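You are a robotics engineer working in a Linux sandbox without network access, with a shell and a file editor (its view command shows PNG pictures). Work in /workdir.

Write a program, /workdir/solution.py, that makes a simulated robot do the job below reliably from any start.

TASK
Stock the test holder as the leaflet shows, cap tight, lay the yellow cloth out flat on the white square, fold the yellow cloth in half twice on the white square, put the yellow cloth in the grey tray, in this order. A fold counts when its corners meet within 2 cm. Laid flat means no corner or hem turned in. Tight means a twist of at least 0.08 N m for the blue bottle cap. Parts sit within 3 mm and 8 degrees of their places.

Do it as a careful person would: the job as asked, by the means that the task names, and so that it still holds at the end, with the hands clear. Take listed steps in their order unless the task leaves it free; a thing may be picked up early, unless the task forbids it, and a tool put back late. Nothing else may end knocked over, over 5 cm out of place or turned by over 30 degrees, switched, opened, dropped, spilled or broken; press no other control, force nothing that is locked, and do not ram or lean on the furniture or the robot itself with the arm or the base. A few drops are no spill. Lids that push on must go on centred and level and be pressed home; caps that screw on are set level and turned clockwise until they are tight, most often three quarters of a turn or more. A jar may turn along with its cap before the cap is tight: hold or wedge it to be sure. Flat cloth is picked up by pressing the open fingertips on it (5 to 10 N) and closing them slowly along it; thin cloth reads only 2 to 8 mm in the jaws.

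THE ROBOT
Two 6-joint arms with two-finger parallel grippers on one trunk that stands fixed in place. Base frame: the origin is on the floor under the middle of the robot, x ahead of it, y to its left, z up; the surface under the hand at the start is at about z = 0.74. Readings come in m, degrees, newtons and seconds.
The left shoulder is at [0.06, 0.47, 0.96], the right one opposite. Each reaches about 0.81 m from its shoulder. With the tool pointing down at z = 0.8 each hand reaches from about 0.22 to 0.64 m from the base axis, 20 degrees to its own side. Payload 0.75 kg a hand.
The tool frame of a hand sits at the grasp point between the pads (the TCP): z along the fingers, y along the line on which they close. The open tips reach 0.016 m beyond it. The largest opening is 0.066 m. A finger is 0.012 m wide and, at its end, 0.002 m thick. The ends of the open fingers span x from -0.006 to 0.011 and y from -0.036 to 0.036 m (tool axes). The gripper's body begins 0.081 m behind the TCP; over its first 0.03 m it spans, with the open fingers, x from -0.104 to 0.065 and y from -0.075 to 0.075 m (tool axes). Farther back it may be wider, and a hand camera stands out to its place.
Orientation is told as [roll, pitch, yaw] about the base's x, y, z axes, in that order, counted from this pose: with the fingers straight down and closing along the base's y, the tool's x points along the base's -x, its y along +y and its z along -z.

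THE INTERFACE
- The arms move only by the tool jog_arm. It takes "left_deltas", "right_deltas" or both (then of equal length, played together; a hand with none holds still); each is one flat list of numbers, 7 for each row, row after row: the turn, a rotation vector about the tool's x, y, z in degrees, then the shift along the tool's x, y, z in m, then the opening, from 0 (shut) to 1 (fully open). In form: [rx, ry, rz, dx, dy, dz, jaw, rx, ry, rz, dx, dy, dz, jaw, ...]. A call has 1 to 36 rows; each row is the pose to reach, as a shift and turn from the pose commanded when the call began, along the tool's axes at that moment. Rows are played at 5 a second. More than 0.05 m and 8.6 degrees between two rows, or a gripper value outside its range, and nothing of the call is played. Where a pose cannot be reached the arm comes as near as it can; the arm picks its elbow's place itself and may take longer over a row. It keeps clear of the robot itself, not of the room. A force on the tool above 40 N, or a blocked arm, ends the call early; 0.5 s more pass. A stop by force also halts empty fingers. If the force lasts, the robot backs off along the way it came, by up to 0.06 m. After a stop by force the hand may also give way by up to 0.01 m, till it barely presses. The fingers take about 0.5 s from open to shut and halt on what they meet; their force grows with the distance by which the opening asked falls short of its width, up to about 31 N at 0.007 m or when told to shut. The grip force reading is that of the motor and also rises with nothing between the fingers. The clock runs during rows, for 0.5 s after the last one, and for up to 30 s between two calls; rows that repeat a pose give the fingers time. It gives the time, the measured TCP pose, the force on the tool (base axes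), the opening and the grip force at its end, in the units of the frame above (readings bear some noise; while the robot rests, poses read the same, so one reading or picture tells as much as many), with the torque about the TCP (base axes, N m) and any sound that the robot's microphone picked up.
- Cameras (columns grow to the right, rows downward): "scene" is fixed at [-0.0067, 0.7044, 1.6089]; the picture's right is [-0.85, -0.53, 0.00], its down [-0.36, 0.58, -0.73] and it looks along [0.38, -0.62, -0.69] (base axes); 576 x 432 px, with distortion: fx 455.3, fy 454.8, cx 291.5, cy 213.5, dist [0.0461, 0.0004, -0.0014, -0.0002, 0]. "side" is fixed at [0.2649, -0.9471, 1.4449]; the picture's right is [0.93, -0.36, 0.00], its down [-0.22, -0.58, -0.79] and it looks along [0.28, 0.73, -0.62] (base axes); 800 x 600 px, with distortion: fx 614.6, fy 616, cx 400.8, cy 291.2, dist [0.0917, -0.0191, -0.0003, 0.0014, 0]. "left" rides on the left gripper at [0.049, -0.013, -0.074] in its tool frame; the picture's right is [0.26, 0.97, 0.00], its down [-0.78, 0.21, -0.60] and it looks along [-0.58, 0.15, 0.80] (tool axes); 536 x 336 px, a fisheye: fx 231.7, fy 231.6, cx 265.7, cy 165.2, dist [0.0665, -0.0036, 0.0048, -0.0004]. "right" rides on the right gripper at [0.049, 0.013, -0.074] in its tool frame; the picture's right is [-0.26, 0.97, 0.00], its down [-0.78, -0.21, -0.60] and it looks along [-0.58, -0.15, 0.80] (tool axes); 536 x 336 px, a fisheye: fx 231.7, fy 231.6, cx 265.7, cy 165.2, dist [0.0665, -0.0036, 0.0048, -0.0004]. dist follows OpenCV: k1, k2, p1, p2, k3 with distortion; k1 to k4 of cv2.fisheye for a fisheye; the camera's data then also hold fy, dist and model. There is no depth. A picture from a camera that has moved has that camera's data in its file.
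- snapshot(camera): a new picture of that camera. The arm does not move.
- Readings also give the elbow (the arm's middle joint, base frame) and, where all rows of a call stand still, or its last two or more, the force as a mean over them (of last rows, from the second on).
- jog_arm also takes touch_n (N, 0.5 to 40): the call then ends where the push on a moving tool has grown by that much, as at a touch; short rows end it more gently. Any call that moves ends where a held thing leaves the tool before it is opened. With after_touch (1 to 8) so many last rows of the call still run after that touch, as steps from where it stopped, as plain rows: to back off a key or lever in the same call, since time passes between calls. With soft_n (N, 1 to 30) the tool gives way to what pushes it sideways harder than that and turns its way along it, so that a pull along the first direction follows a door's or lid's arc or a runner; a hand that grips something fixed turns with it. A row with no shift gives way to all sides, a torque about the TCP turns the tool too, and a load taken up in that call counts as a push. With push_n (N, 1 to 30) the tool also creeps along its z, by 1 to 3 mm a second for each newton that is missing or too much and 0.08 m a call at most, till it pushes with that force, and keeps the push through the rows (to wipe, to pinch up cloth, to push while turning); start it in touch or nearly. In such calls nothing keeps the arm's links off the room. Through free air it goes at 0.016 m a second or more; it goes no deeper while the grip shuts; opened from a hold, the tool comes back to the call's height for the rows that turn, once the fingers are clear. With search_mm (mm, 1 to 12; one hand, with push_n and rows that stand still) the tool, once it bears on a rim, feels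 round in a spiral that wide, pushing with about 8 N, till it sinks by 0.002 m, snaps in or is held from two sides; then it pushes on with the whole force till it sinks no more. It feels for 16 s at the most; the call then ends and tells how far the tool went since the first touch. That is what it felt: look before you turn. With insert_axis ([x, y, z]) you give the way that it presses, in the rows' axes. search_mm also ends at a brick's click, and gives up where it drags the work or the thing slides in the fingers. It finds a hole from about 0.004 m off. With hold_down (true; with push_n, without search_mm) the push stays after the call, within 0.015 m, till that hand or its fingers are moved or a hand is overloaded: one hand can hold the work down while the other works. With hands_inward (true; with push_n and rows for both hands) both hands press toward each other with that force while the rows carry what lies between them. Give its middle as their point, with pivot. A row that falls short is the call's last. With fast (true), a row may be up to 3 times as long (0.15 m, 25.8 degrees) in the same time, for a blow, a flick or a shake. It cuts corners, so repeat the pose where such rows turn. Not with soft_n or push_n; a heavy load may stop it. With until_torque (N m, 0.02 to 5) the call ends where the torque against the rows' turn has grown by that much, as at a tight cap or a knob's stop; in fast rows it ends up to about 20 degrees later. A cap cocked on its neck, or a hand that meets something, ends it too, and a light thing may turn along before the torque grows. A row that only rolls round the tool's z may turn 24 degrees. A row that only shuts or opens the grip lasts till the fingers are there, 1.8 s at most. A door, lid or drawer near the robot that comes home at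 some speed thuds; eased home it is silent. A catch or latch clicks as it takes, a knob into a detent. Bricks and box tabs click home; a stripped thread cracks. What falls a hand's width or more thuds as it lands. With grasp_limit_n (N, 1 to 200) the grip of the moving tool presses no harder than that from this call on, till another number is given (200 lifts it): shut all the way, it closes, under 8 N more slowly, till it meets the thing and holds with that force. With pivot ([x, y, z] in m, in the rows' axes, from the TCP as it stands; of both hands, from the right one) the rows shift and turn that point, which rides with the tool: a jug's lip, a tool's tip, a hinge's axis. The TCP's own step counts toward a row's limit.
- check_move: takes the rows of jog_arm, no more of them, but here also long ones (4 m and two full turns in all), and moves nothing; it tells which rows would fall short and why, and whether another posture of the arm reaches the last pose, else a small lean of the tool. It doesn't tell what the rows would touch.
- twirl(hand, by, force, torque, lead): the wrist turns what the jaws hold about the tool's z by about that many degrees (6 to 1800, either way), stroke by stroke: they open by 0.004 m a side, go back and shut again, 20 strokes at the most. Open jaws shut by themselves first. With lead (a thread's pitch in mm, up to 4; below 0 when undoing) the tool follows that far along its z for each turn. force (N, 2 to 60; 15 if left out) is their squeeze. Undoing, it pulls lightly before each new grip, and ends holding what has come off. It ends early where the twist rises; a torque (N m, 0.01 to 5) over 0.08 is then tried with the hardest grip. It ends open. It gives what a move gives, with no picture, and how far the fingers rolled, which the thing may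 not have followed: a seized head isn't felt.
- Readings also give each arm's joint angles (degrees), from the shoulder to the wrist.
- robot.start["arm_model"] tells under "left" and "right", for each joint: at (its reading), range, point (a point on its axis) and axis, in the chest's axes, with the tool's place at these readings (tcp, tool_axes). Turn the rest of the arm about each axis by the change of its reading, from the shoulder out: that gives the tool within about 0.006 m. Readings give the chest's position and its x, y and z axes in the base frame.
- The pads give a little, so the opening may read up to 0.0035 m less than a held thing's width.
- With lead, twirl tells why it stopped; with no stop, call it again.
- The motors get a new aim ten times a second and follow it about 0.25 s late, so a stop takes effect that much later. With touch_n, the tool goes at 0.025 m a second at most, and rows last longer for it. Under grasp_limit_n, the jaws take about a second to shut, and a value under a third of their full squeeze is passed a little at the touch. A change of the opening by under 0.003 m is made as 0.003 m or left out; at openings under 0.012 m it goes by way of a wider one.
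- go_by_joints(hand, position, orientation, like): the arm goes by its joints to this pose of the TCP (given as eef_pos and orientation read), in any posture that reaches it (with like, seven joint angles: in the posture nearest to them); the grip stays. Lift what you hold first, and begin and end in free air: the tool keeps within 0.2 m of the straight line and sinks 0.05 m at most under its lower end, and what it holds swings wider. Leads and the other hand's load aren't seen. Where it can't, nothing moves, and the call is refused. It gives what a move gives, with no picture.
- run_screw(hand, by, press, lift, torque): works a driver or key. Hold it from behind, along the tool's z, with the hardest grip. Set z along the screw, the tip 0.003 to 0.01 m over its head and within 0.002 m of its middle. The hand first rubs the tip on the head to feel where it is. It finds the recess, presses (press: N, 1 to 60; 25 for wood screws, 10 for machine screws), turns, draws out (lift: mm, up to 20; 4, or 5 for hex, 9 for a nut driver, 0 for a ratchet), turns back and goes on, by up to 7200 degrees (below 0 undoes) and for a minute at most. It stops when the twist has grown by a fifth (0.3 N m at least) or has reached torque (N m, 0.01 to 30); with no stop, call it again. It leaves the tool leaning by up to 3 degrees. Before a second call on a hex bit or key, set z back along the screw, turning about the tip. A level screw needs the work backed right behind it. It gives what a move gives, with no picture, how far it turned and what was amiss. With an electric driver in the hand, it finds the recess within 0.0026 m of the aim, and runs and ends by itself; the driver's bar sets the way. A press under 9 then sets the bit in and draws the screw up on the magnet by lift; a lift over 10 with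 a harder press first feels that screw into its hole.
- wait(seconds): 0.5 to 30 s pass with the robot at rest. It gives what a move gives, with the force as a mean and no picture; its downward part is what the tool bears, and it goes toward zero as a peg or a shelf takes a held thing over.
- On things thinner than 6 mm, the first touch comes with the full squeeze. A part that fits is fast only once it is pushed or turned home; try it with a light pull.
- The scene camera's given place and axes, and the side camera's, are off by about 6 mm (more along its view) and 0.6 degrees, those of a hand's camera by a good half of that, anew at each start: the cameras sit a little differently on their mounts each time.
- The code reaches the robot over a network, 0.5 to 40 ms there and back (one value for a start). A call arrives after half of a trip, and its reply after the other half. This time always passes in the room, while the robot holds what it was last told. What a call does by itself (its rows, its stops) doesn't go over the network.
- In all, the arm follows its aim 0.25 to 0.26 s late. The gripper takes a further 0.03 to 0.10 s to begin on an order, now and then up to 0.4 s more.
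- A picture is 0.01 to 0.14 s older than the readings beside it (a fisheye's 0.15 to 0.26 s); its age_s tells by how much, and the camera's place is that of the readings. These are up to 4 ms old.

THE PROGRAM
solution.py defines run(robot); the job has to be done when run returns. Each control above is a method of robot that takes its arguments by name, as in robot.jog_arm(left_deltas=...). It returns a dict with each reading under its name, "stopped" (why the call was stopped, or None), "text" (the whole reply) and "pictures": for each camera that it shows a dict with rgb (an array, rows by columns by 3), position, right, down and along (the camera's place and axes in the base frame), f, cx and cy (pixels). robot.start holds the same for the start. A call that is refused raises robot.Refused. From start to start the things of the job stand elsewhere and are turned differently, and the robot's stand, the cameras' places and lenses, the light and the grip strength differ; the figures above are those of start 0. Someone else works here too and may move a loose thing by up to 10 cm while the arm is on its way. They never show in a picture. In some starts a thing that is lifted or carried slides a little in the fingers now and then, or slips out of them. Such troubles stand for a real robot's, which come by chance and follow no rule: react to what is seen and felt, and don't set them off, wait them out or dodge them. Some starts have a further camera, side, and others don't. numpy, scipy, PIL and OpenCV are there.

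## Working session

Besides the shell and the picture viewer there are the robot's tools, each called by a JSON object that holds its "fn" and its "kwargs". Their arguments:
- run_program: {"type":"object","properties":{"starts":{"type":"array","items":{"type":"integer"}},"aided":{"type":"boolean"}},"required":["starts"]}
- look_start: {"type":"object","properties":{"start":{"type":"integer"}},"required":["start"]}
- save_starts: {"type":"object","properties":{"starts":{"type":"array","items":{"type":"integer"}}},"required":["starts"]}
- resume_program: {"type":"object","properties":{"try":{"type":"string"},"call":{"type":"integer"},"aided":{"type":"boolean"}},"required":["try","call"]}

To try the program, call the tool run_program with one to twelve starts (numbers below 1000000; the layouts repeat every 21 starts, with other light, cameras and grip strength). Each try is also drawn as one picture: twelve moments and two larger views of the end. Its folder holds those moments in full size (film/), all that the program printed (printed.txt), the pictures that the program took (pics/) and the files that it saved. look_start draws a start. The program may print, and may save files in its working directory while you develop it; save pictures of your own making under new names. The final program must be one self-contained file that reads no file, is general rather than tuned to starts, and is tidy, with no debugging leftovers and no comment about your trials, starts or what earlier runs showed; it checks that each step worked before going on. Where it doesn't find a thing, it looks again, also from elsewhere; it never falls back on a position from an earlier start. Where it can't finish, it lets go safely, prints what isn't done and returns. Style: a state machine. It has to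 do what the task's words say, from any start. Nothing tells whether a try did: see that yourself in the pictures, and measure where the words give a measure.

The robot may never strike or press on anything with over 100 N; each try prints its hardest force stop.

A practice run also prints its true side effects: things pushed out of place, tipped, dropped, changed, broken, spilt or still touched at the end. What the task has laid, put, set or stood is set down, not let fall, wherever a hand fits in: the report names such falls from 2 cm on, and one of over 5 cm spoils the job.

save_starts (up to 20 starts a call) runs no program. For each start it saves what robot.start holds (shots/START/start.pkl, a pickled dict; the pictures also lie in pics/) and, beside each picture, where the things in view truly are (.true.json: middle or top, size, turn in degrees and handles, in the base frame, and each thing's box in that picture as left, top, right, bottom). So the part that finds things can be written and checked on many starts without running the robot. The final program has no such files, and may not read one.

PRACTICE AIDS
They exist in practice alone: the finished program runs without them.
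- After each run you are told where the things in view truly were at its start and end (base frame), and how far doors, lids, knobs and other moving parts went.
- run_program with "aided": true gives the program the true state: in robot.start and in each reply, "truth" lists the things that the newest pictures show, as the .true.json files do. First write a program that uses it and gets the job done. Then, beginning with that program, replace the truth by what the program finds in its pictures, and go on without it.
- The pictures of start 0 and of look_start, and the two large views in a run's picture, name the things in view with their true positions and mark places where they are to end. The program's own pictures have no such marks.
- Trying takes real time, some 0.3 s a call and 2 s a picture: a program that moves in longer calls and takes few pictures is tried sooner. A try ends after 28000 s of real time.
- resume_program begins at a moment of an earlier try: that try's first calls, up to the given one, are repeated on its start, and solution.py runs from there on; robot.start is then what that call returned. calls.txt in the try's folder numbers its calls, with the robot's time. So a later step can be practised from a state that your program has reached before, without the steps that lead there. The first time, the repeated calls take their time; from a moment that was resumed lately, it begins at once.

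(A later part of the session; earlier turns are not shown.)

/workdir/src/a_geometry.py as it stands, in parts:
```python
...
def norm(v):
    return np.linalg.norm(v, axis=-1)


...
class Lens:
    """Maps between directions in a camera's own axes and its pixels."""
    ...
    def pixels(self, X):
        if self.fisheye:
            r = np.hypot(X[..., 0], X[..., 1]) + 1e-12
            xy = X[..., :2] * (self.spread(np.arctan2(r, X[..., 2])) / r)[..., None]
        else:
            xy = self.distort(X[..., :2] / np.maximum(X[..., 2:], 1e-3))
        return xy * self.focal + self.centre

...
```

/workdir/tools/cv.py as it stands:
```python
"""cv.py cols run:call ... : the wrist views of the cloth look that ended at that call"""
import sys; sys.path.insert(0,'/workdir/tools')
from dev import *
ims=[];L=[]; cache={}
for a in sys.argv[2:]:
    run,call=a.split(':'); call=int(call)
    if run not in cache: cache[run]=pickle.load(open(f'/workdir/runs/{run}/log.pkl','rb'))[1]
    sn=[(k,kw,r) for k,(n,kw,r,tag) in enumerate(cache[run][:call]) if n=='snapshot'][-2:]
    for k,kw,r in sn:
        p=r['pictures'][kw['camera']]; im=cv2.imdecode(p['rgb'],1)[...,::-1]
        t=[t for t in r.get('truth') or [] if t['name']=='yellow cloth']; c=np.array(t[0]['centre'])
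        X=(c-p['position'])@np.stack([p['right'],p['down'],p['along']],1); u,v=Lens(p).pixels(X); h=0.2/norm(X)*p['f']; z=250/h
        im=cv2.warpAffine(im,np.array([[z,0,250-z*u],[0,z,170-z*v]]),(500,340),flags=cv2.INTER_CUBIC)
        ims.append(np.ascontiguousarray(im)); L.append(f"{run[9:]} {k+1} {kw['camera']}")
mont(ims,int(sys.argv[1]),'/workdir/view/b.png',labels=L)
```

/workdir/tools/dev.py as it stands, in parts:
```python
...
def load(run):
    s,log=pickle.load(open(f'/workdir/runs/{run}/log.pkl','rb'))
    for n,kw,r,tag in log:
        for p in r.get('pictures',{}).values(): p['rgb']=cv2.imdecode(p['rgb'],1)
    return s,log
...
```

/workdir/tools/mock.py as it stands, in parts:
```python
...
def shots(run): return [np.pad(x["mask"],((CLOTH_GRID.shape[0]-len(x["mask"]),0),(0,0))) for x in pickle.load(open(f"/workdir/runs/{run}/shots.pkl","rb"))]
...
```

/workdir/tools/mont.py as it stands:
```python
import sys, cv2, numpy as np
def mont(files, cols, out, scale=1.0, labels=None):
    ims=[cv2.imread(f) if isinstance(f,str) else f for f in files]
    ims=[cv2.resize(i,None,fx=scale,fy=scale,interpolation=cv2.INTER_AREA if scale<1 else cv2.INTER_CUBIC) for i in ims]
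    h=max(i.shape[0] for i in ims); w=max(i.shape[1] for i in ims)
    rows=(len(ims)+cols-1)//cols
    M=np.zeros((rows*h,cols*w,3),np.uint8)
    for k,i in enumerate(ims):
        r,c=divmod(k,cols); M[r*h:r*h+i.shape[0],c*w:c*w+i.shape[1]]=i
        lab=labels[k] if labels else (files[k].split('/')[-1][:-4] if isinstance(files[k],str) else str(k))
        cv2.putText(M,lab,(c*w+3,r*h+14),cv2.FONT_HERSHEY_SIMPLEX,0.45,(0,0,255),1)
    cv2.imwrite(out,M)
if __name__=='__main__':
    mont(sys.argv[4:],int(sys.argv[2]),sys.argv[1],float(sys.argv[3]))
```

```bash
cd /workdir; python3 tools/sh.py 6 300 045_start13; python3 tools/cv.py 3 045_start13:393 045_start13:427 045_start13:735; cat runs/045_start13/out.txt | tail -5; python3 - <<'E'
import pickle
S=pickle.load(open('/workdir/runs/045_start13/shots.pkl','rb'))
print(S[-1]['true'])
E
```

```text
735 1115.0 CLOTH 2 0.26  [388, 19] -3 [132, 126, 125] [131, 132, 135] gaps [10, 8, 7, 5] sq 143 tray 540 
    true open 0.26 top 47 d3 [7, 12, 17, 21, 28, 29] dxy [7, 12, 17, 20, 28, 28] z [3, 6, 3, 1]
STOPPED
KeyboardInterrupt
END 735 1115.0
{'name': 'yellow cloth', 'centre': [0.385, 0.019, 0.746], 'corners': [[0.32, 0.082, 0.743], [0.322, -0.043, 0.741], [0.439, -0.052, 0.743], [0.444, 0.082, 0.756]], 'top_z': 0.787, 'own_corners': [[0.439, -0.052, 0.743], [0.437, -0.024, 0.746], [0.432, -0.052, 0.743], [0.446, -0.042, 0.741]], 'lies_open': 0.26}
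```

View /workdir/view/a.png

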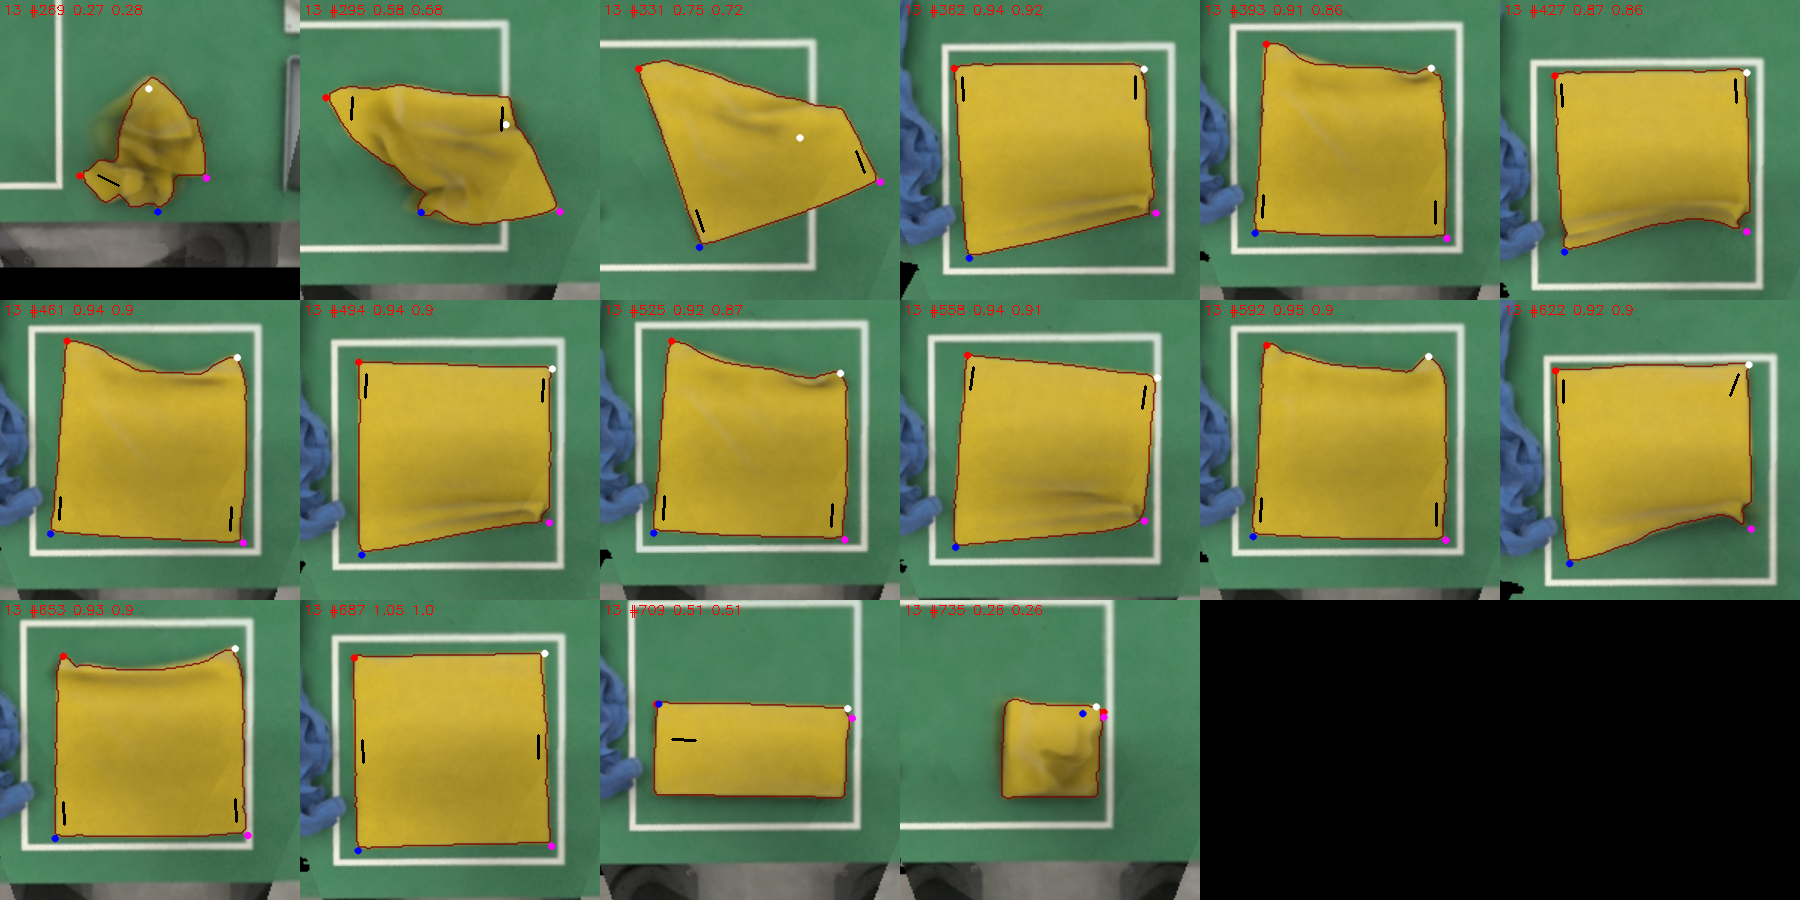

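View /workdir/view/b.png

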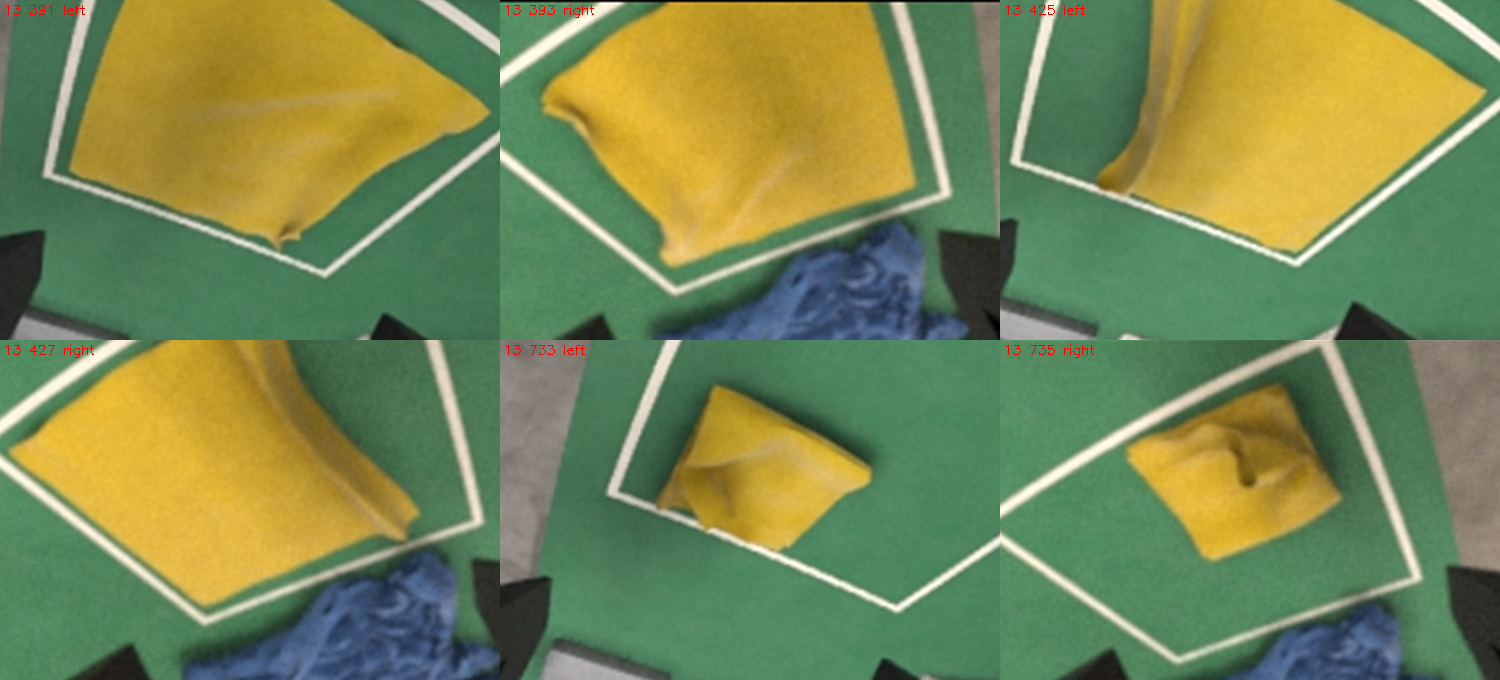

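```bash
cd /workdir; cat > tools/cz.py <<'E'
"""cz.py cols half n run:call ... : the last n wrist views up to that call, zoomed on the cloth, true corners marked"""
import sys; sys.path.insert(0,'/workdir/tools')
from dev import *
ims=[];L=[]; cache={}; half=float(sys.argv[2]); n=int(sys.argv[3]); W=int(min(440,1760/int(sys.argv[1]))); H=W*3//4
for a in sys.argv[4:]:
    run,call=a.split(':'); call=int(call)
    if run not in cache: cache[run]=pickle.load(open(f'/workdir/runs/{run}/log.pkl','rb'))[1]
    sn=[(k,kw,r) for k,(nm,kw,r,tag) in enumerate(cache[run][:call]) if nm=='snapshot'][-n:]
    for k,kw,r in sn:
        p=r['pictures'][kw['camera']]; im=cv2.imdecode(p['rgb'],1)[...,::-1]
        t=[t for t in r.get('truth') or [] if t['name']=='yellow cloth']
        if not t: ims.append(np.zeros((H,W,3),np.uint8)); L.append('none'); continue
        c=np.array(t[0]['centre'])
        X=(c-p['position'])@np.stack([p['right'],p['down'],p['along']],1); u,v=Lens(p).pixels(X); h=half/norm(X)*p['f']; z=W/2/h
        im=cv2.warpAffine(im,np.array([[z,0,W/2-z*u],[0,z,H/2-z*v]]),(W,H),flags=cv2.INTER_CUBIC)
        im=np.clip((im.astype(float)-60)*1.5,0,255).astype(np.uint8)
        ims.append(np.ascontiguousarray(im)); L.append(f"{run[9:]} {k+1} {kw['camera'][0]} top{round((t[0]['top_z']-.74)*1e3)}")
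mont(ims,int(sys.argv[1]),'/workdir/view/b.png',labels=L)
E
python3 tools/cz.py 4 0.125 4 045_start11:502 045_start16:581 045_start20:485 045_start13:735; grep -n "def " src/a_geometry.py; sed -n '/^def tool_axes/,/^def /p' src/a_geometry.py; sed -n '/^class Tray/,/^class /p' src/e_scene.py
```

```text
34:def norm(v):
38:def unit(v):
43:def skew(v):
49:def rotation(vector):
53:def turn_of(R):
62:def about(axis, degrees):
66:def nearest_rotation(M):
71:def tool_axes(heading, lean=0.0, roll=0.0):
76:def from_angles(angles):
80:def to_angles(R):
85:def between(first, second, share):
91:def heading_of(v):
95:def toward(heading):
99:def wrap(degrees):
103:def angle_between(a, b):
107:def at_height(xy, z):
112:def ramp(value, low, high):
117:def frame_around(axis):
123:def circle(count):
128:def sample(image, uv):
140:    def __init__(self, picture):
146:    def distort(self, xy):
153:    def spread(self, angle):
157:    def pixels(self, X):
165:    def directions(self, uv):
def tool_axes(heading, lean=0.0, roll=0.0):
    """Fingers down, leaning out by `lean` toward `heading`, rolled about themselves (degrees)."""
    return about("z", heading) @ about("y", -lean) @ about("z", roll) @ TOOL_DOWN


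def from_angles(angles):
class Tray(Fixture):
    """The grey tray."""

    HALF, WALL, HEIGHT, FLOOR = 0.0875, 0.004, 0.022, 0.003
    REACH, YAWS, FLIPS = 0.15, range(-45, 45, 5), [0]

    @classmethod
    def pattern(cls, x, y):
        out = np.maximum(x, y) - cls.HALF
        return (out < 0) * 1.0 - ((out > 0.003) & (out < 0.015))

    def lines(self, view, others):
        points, tangents = self.border(self.HALF - self.WALL / 2, self.HALF - self.WALL / 2, self.HEIGHT)
        seen = view.sees(points)
        return [(points[seen], tangents[seen], self.WALL)]

    def distance(self, X):
        x, y, z = np.moveaxis(self.own(X), -1, 0)
        off = np.abs(np.maximum(np.abs(x), np.abs(y)) - self.HALF + self.WALL / 2) - self.WALL / 2
        return np.maximum(off, z - self.HEIGHT)


class Holder(Fixture):
```

View /workdir/view/b.png

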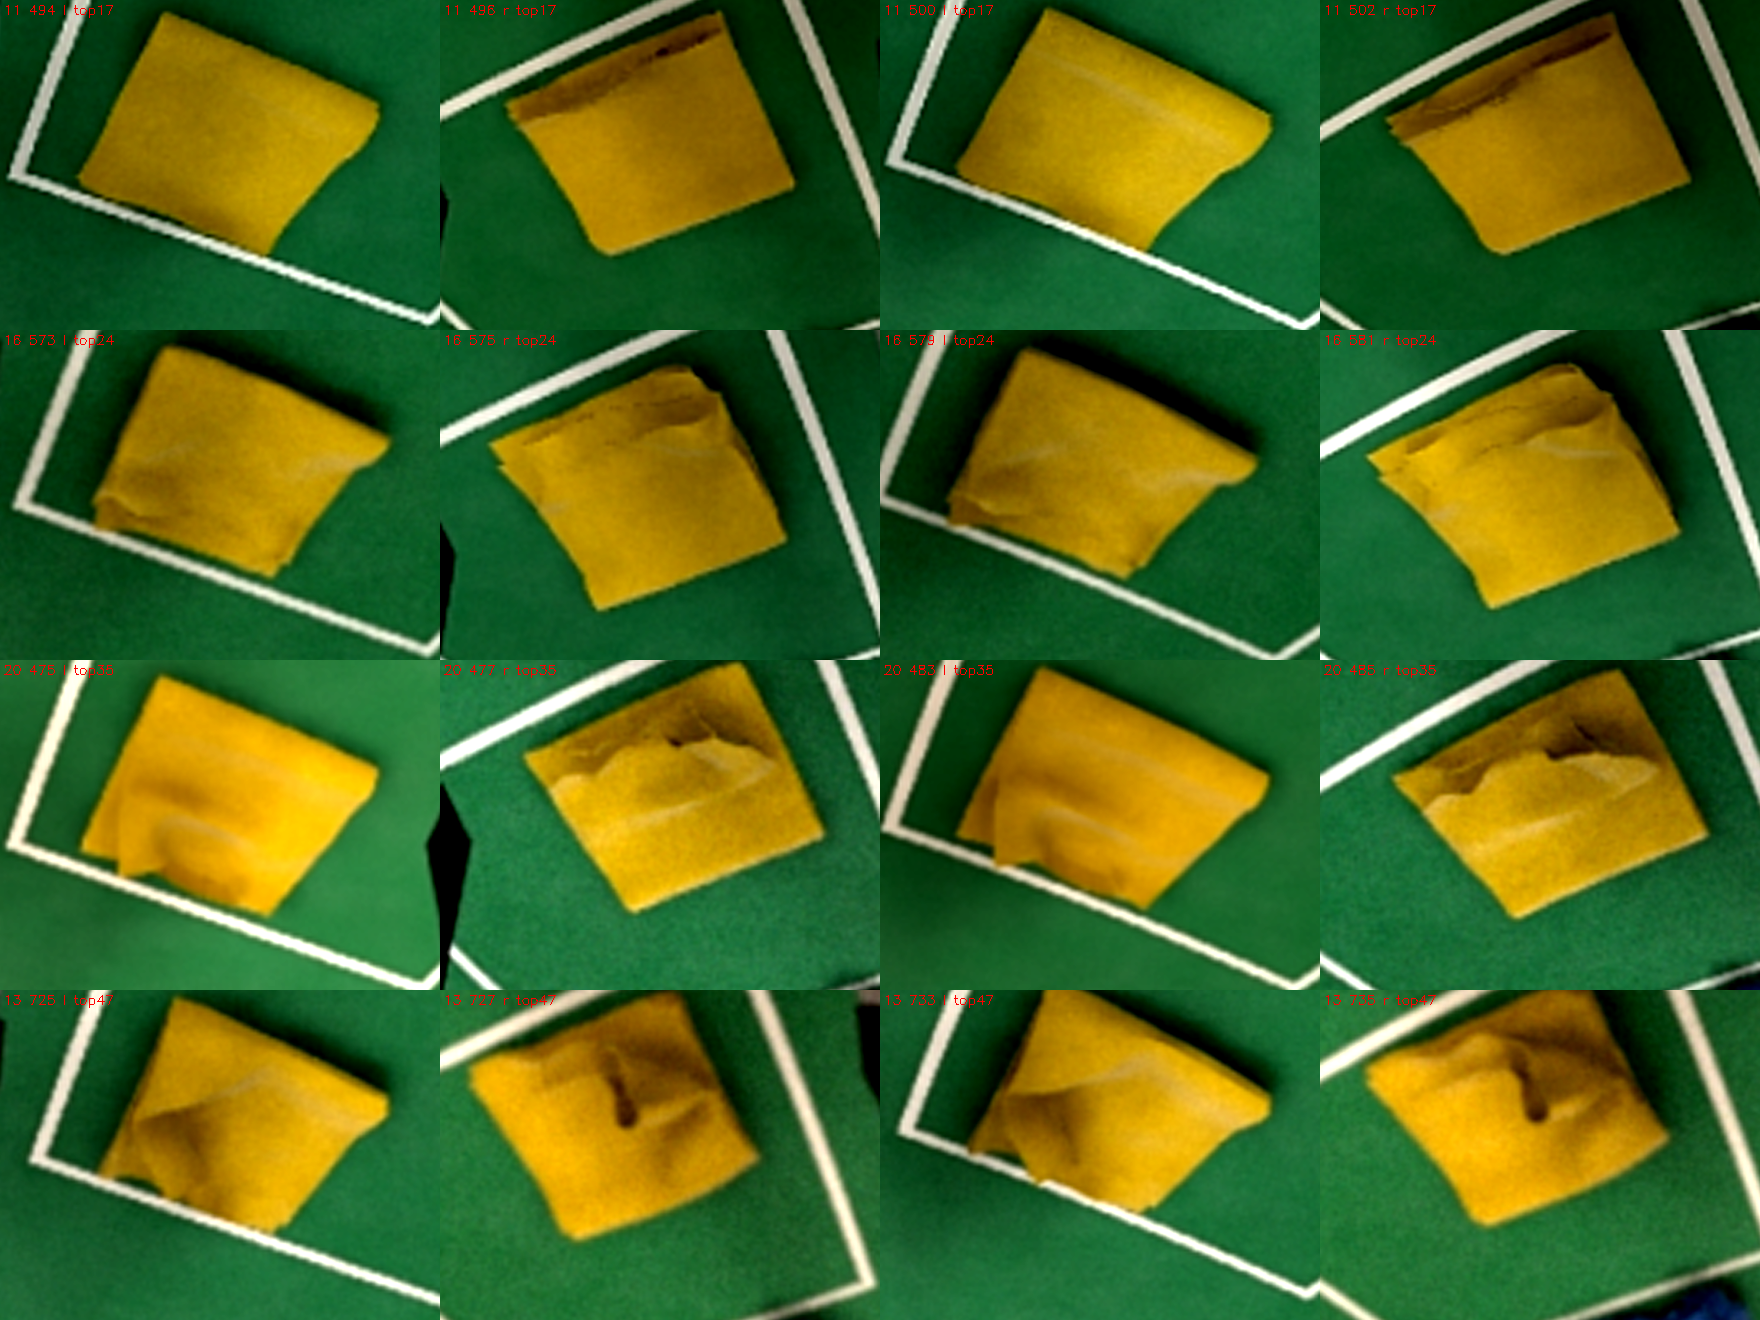

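```bash
cd /workdir; cat > /tmp/s.py <<'E'
import sys; sys.path.insert(0,'/workdir/tools')
from dev import *
ims=[];L=[]
for run in ['045_start11','045_start16','045_start20','045_start13']:
    log=pickle.load(open(f'/workdir/runs/{run}/log.pkl','rb'))[1]
    for k,(n,kw,r,tag) in enumerate(log):
        if n=='snapshot' and tag=='snap':
            im=cv2.imdecode(r['pictures'][kw['camera']]['rgb'],1)[...,::-1]
            ims.append(np.ascontiguousarray(cv2.resize(im[70:280,128:408],(448,336),interpolation=cv2.INTER_CUBIC))); 
            t=[t for t in r.get('truth') or [] if t['name']=='yellow cloth']
            L.append(f'{run[9:]} {k+1}'); print(run,k+1,[np.round((np.array(c)-r[kw['camera']+'_eef_pos'])*1e3).astype(int).tolist() for c in t[0]['own_corners']] if t and kw['camera']+'_eef_pos' in r else (t[0]['own_corners'] if t else None))
mont(ims,4,'/workdir/view/b.png',labels=L)
E
python3 /tmp/s.py; cat exp/par.txt; ls runs/044_start9 runs/043_start9; head -c 1500 runs/044_start9/calls.txt | head -5
```

```text
045_start11 486 [[0.439, 0.193, 0.811], [0.448, 0.052, 0.741], [0.445, 0.052, 0.742], [0.436, 0.201, 0.818]]
045_start11 519 [[0.433, 0.054, 0.746], [0.447, 0.052, 0.741], [0.443, 0.052, 0.741], [0.444, 0.053, 0.748]]
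045_start16 565 [[0.431, 0.128, 0.83], [0.424, 0.161, 0.806], [0.449, 0.005, 0.742], [0.452, 0.024, 0.741]]
045_start16 598 [[0.433, 0.012, 0.747], [0.434, 0.035, 0.761], [0.449, 0.005, 0.741], [0.455, 0.022, 0.741]]
045_start20 466 [[0.425, 0.071, 0.843], [0.434, 0.097, 0.821], [0.45, -0.042, 0.741], [0.452, -0.035, 0.741]]
045_start20 504 [[0.439, -0.044, 0.743], [0.444, -0.025, 0.758], [0.444, -0.045, 0.741], [0.444, -0.042, 0.742]]
045_start13 717 [[0.44, 0.092, 0.836], [0.44, 0.093, 0.815], [0.432, -0.052, 0.742], [0.445, -0.042, 0.741]]
runs/043_start9:
calls.txt
film
film.png
log.pkl
out.txt
pics
printed.txt
shots.pkl
solution.py

runs/044_start9:
calls.txt
film
film.png
log.pkl
out.txt
pics
printed.txt
shots.pkl
solution.py
1 1.1 s wait
2 3.4 s go_by_joints
3 5.2 s go_by_joints
4 6.2 s wait
5 6.2 s snapshot
```

View /workdir/view/b.png

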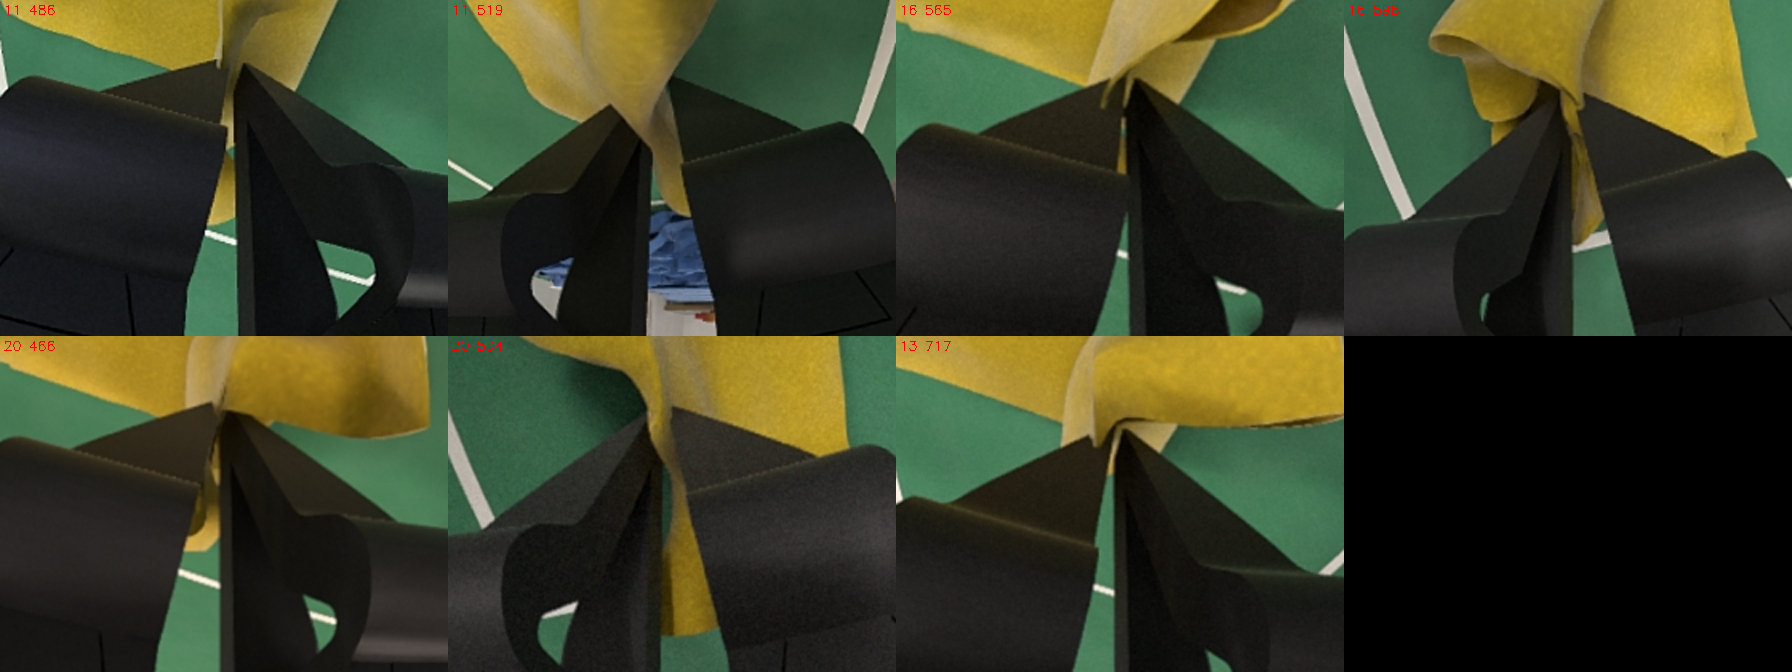

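```bash
cd /workdir; grep -h -E "down|shut|Flip|Stow" runs/045_start{11,13,16,20}/out.txt | cut -c1-150; echo; grep -v "^ *$" runs/044_start9/out.txt | cut -c1-200 | head -40; grep -v "^ *$" runs/043_start9/out.txt | cut -c1-200 | head -30; cat exp/old_cloth.txt | head -5; sed -n 1,60p exp/c10.py
```

```text
   Flip 0.2 [('l', [400, 271], 0)] turn 0 way 
      down [-1.503  1.274  1.405]
      shut [-0.332  6.99   1.558] 0.0037 33.0
   Stow 1.4 [('r', [362, 119], 89)] turn 93 way 
      down [1.062 0.456 3.317]
      shut [-5.554 -0.14   3.534] 0.0073 7.0
   Flip 0.3 [('l', [403, 171], -1)] turn 0 way 
      down [0.491 0.211 0.307]
      shut [-0.276  6.784  0.307] 0.0043 7.2
   Flip 0.2 [('l', [402, 223], 1)] turn 0 way 
      down [-1.092  1.308  0.88 ]
      shut [3.739 2.264 1.385] 0.0022 9.9
   Stow 1.5 [('r', [366, 69], -90)] turn 94 way 
      down [0.475 0.007 1.677]
      shut [-6.804  1.482  2.113] 0.0076 27.1
   Flip 0.3 [('l', [398, 179], 1)] turn 0 way 
      down [-1.658  1.156  1.072]
      shut [0.075 7.039 0.847] 0.0029 19.7
   Stow 1.4 [('r', [363, 25], -90)] turn 94 way 
      down [ 0.093 -1.963  4.32 ]
      shut [-1.676  1.063  4.373] 0.0061 23.4

start 9 bench 0.7386 [('cell', [0.582, -0.318, 0.763]), ('bottle', [0.561, -0.221, 0.775]), ('cell', [0.669, -0.165, 0.762]), ('cell', [0.541, -0.13, 0.762]), ('cap', [0.674, -0.451, 0.745]), ('loupe'
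PAR EdgePinch.SHUT=0.002;Flip.LOW=0.025;Flip.OPENING=0.044;Flip.DRIFT=0.012;Flip.SWEEP_HEIGHT=0.02;Flip.SHORT=0.006;Stow.THICKNESS=0.0012
0.20261442783256053 left 0.0
     down [-1.459  1.846  2.202]
     shut [-0.827  5.414  2.523] 0.0041 11.3
    180 12 (0.27, 0.785, [[435, 28, 767], [451, -34, 741], [450, -34, 742], [431, 33, 778]])
    open 15 (0.27, 0.76, [[448, -27, 757], [451, -34, 741], [450, -34, 742], [448, -32, 760]])
29 313.0 area 0.28 True [0.391 0.029] 0 [133. 133. 133.] [131. 133. 133.] gaps [4. 4. 3. 8.] 
    true (0.27, 0.76, [[448, -28, 757], [451, -34, 741], [450, -34, 742], [448, -32, 760]])
1.480971338771821 [0.365 0.029] -90.0 96.6925446091671
     down [-0.168 -0.661  3.028]
     shut [-4.416  1.029  2.845] 0.0051 18.1
    rise 38 (0.19, 0.811, [[453, -28, 748], [451, -34, 741], [449, -33, 742], [455, -34, 749]])
    hang 40 (0.19, 0.827, [[412, -107, 748], [414, -100, 741], [418, -110, 741], [418, -105, 749]])
    down 42 (0.22, 0.788, [[416, -363, 758], [419, -353, 745], [426, -362, 746], [422, -361, 761]])
50 318.2 area 0.28 True [ 0.366 -0.42 ] 3 [135. 133. 131.] [135. 129. 132.] gaps [10. 10.  8.  2.] 
    true (0.26, 0.762, [[416, -362, 758], [419, -353, 745], [426, -362, 746], [421, -361, 762]])
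tray [ 0.36  -0.426  0.738] 6.692544609167103
start 9 bench 0.7386 [('cell', [0.582, -0.318, 0.763]), ('bottle', [0.561, -0.221, 0.775]), ('cell', [0.669, -0.165, 0.762]), ('cell', [0.541, -0.13, 0.762]), ('cap', [0.674, -0.451, 0.745]), ('loupe'
PAR steps='fps'
0.2227307094630914 left 0.0
     down [-1.292  2.282  2.269]
     shut [-0.713  5.985  2.242] 0.0031 33.2
    180 12 (0.27, 0.771, [[440, 22, 754], [451, -34, 741], [449, -35, 741], [436, 28, 761]])
    open 15 (0.27, 0.762, [[446, -22, 760], [451, -34, 741], [449, -35, 741], [446, -26, 762]])
29 312.6 area 0.28 True [0.39  0.029] 0 [135. 131. 133.] [133. 131. 133.] gaps [4. 6. 4. 6.] 
    true (0.27, 0.757, [[447, -28, 754], [451, -34, 741], [450, -35, 741], [449, -31, 756]])
    press 34 (0.27, 0.753, [[448, -30, 742], [451, -34, 740], [449, -35, 741], [451, -34, 741]])
    pressed 37 (0.27, 0.756, [[448, -28, 751], [451, -34, 741], [449, -35, 741], [450, -33, 753]])
49 336.9 area 0.28 True [0.39  0.029] 0 [135. 131. 133.] [133. 133. 133.] gaps [3. 6. 4. 6.] 
    true (0.27, 0.756, [[448, -28, 751], [451, -34, 741], [449, -35, 741], [450, -33, 753]])
1.4812682556093217 [0.364 0.029] -90.0 96.6925446091671
     down [-0.743 -2.669  2.567]
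     shut [-3.948 -1.365  2.788] 0.0071 20.5
    rise 58 (0.17, 0.827, [[448, -24, 747], [449, -30, 741], [447, -31, 742], [449, -30, 748]])
    hang 60 (0.18, 0.82, [[398, -97, 746], [400, -92, 741], [404, -99, 741], [403, -97, 746]])
    down 62 (0.22, 0.784, [[402, -358, 755], [405, -349, 745], [411, -355, 745], [409, -357, 757]])
70 341.2 area 0.27 True [ 0.359 -0.421] 10 [138. 133. 126.] [130. 127. 129.] gaps [ 7. 15. 12.  1.] 
    true (0.26, 0.761, [[401, -357, 755], [404, -348, 745], [410, -354, 745], [408, -356, 757]])
tray [ 0.36  -0.426  0.738] 6.692544609167103


# ---------------------------------------------------------------- seeing the cloth

CLOTH_GRID = Grid([0.18, -0.66], [0.76, 0.54], 0.002)
def rel(H,arm,pinch,label):
    rb=H.place.robot; rb.tag=label; rb.snapshot(camera=arm.hand); rb.tag=''
    c=np.array(thing(rb,'yellow cloth')['own_corners']); edge=at_height(pinch.spot,0.74)-pinch.inward*pinch.INSIDE
    k=(0,3) if arm.hand=='left' else (1,2); f=lambda X:(np.array([(X-edge)@pinch.inward,X[0]-edge[0],X[2]-0.74])*1e3).round().astype(int).tolist()
    print('   ',label,'tip',f(H.tip(arm)),'open',arm.opening,'bottom',f(c[k[0]]),'top',f(c[k[1]]),'tilt',round(np.degrees(np.arcsin(abs(arm.pose[1][2,1]))),1))
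def trial(H,O,arm,along,d,off=0.05,stages=3,**kw):
    for k,v in kw.items(): setattr(EdgePinch,k,v)
    mid=O.midway(O.centre,0)+flat(0)*off; edge=mid-flat(along)*O.reach(mid,along+180)
    P=min((EdgePinch(H,arm,edge,along,s,d) for s in (90,-90)),key=lambda p:p.cost)
    H.place.park(H.place.other(arm)); H.approach({arm:(P.pose[0]+UP*0.06,P.pose[1])},P.span); H.shift({arm:P.pose},UP*0.004,step=0.015)
    play({arm:[P.push_at(P.span,0.0)]}); rel(H,arm,P,'down')
    for k in range(stages):
        goal=P.span*(1-(k+1)/stages)
        while not play({arm:[P.push_at(o,P.DRAG) for o in np.linspace(arm.opening,goal,2+int(max(arm.opening-goal,0)/0.004))[1:]]},goal): arm.jaw=arm.opening/arm.MAX_OPENING
        rel(H,arm,P,f'close{k}')
    p,R=arm.pose; H.lead({arm:[(p+UP*0.012,R),(p+UP*0.06,R)]},step=0.012); rel(H,arm,P,'up')
    H.lead({arm:[(p+UP*0.006-P.inward*0.01,R)]},step=0.02); arm.grip(0.04); H.lead({arm:[(p+UP*0.08,R)]}); rel(H,arm,P,'free')
def main(rb):
    W=session(rb); clear_all(W); H=Hands(W); params()
    O=cached_outline(rb,H,W.square.origin[:2]-[0.05,0])
    for arm,along,Q in zip(W.arms,(O.axis_near(-90),O.axis_near(90)),T):
        print(Q); trial(H,O,arm,along,**Q)
```

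```bash
cd /workdir; grep -l "out of reach\|not to be seen" runs/045*/out.txt; for r in 045_start2 045_start8; do echo == $r; grep -E "SURVEY|reach|seen|Tow|took|FAULT" runs/$r/out.txt | cut -c1-250 | head -30; done; sed -n 1,40p src/h_stock.py | head -5; cat tools/plans.py | head -40
```

```text
runs/045_start11/out.txt
runs/045_start15/out.txt
runs/045_start18/out.txt
runs/045_start2/out.txt
runs/045_start6/out.txt
runs/045_start8/out.txt
== 045_start2
60 60.2 SURVEY bench 0.7385 sq [493, 97] aim [493, 91] tray [425, -446] seated 0 cell[685,-443,762] cell[731,-367,762] bottle[626,-308,775] cell[654,-212,763] loupe[734,-280,753] brush[664,-97,743]90 cap[515,-73,746]
FAULT 170 [('r', 'stopped in row 3 (right hand): the held thing left the tool; the comma')]
231 277.8 SURVEY bench 0.7385 sq [493, 97] aim [493, 91] tray [424, -446] seated 3 cell[684,-443,762] cell[731,-367,762] cell[654,-212,762] brush[668,-98,744]90
FAULT 246 [('r', 'stopped in row 3 (right hand): the held thing left the tool; the comma')]
327 386.8 SURVEY bench 0.7385 sq [493, 97] aim [493, 91] tray [425, -446] seated 3 cell[684,-442,762] cell[730,-366,762] cell[653,-212,763] brush[532,-493,743]90
the brush is out of reach
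408 482.1 SURVEY bench 0.7385 sq [493, 97] aim [493, 91] tray [425, -446] seated 3 cell[685,-442,762] cell[730,-366,762] cell[654,-212,763] brush[532,-493,743]90
the brush is out of reach
      took 0.046 [('r', 0.0027)]
497 615.3 SURVEY bench 0.7385 sq [493, 97] aim [493, 91] tray [424, -446] seated 3 cell[685,-443,762] cell[731,-367,762] cell[654,-212,762] brush[532,-493,743]90
the brush is out of reach
557 697.5 SURVEY bench 0.7385 sq [493, 97] aim [493, 91] tray [425, -446] seated 3 cell[685,-442,762] cell[731,-366,762] cell[654,-212,763] brush[532,-493,743]90
== 045_start8
60 61.3 SURVEY bench 0.7414 sq [440, 185] aim [440, 179] tray [367, -344] seated 0 cap[618,-225,749] cell[507,-207,766] cell[592,-107,766] cell[625,-279,766] bottle[557,-164,779] loupe[623,-390,758] brush[617,55,746]90
the brush is out of reach
224 277.0 SURVEY bench 0.7414 sq [440, 185] aim [440, 179] tray [367, -344] seated 3 cell[508,-207,766] cell[626,-279,766] cell[592,-107,766] brush[617,55,746]90
the brush is out of reach
      took 0.046 [('r', 0.0032)]
survey: the holder, the square or the tray is not to be seen
FAULT 307 []


class Carry:
    """Carries out a transfer."""

import sys; sys.path.insert(0,'/workdir/tools')
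from dev import *
def rect(c,w,h,yaw=0):
    o=(at_height(CLOTH_GRID.xy-c,0)@about('z',yaw))[...,:2]; O=Outline.__new__(Outline); O.mask=(np.abs(o)<[w/2,h/2]).all(-1); O.whole=True; O.measure(); return O
def prep(run):
    s,A,E,C,V=cal_views(run); W=workplace(run); W.goals=W.holder.stock(); W.map_bench([v for v in V if v.tag=='survey'][:19]); W.seated=list(W.goals); W.loose=[]; W.heap[:]=0
    return W
def cost(f):
    try: C=f(); return f"{C.cost:.1f}{''.join(p.arm.hand[0] for p in C.pinches) if len(C.pinches)==1 else ''}"
    except Failed as e: return 'NO'
if __name__=='__main__':
  for run in sys.argv[1:]:
    W=prep(run); H=Hands(W); S=Spreading(H); sq=W.square.origin[:2]; aim=S.aim
    W.look_from=lambda arm,poses:[arm.joints_for(*p) is not None for p in poses]
    print(run,'sq',sq*1e3,'aim',(aim-sq)*1e3,'look',W.look_at(W.tray.origin),W.look_at(W.holder.origin))
    O=rect(S.home,.256,.256); near=[t for t in O.tips if t.point[0]<O.centre[0]]; far=[t for t in O.tips if t.point[0]>O.centre[0]]
    print('   lay',cost(lambda:Lay.plan(H,O,near,aim)),cost(lambda:Lay.plan(H,O,far,aim)),'again',end=' ')
    O=rect(aim+[.008,0],.256,.256); near=[t for t in O.tips if t.point[0]<O.centre[0]]; far=[t for t in O.tips if t.point[0]>O.centre[0]]
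    print(*[cost(lambda:Lay.plan(H,O,h,g)) for h in (near,far) for g in (aim,S.home)])
    D=[(0,0,0),(.01,0,0),(.01,.008,3),(.01,.008,-3),(-.008,-.008,0)]
    print('   fold',*[cost(lambda:Fold.first(H,rect(aim+d[:2],.256,.256,d[2]),aim)) for d in D],end=' ')
    print('   flip',*[cost(lambda:Flip.plan(H,rect(aim+d[:2]-[.055,0],.128,.258,d[2]))) for d in D],end=' ')
    print('   stow',*[cost(lambda:Stow.plan(H,rect(aim+d[:2]-[.055,.062],.132,.132,d[2]))) for d in D],flush=True)
```

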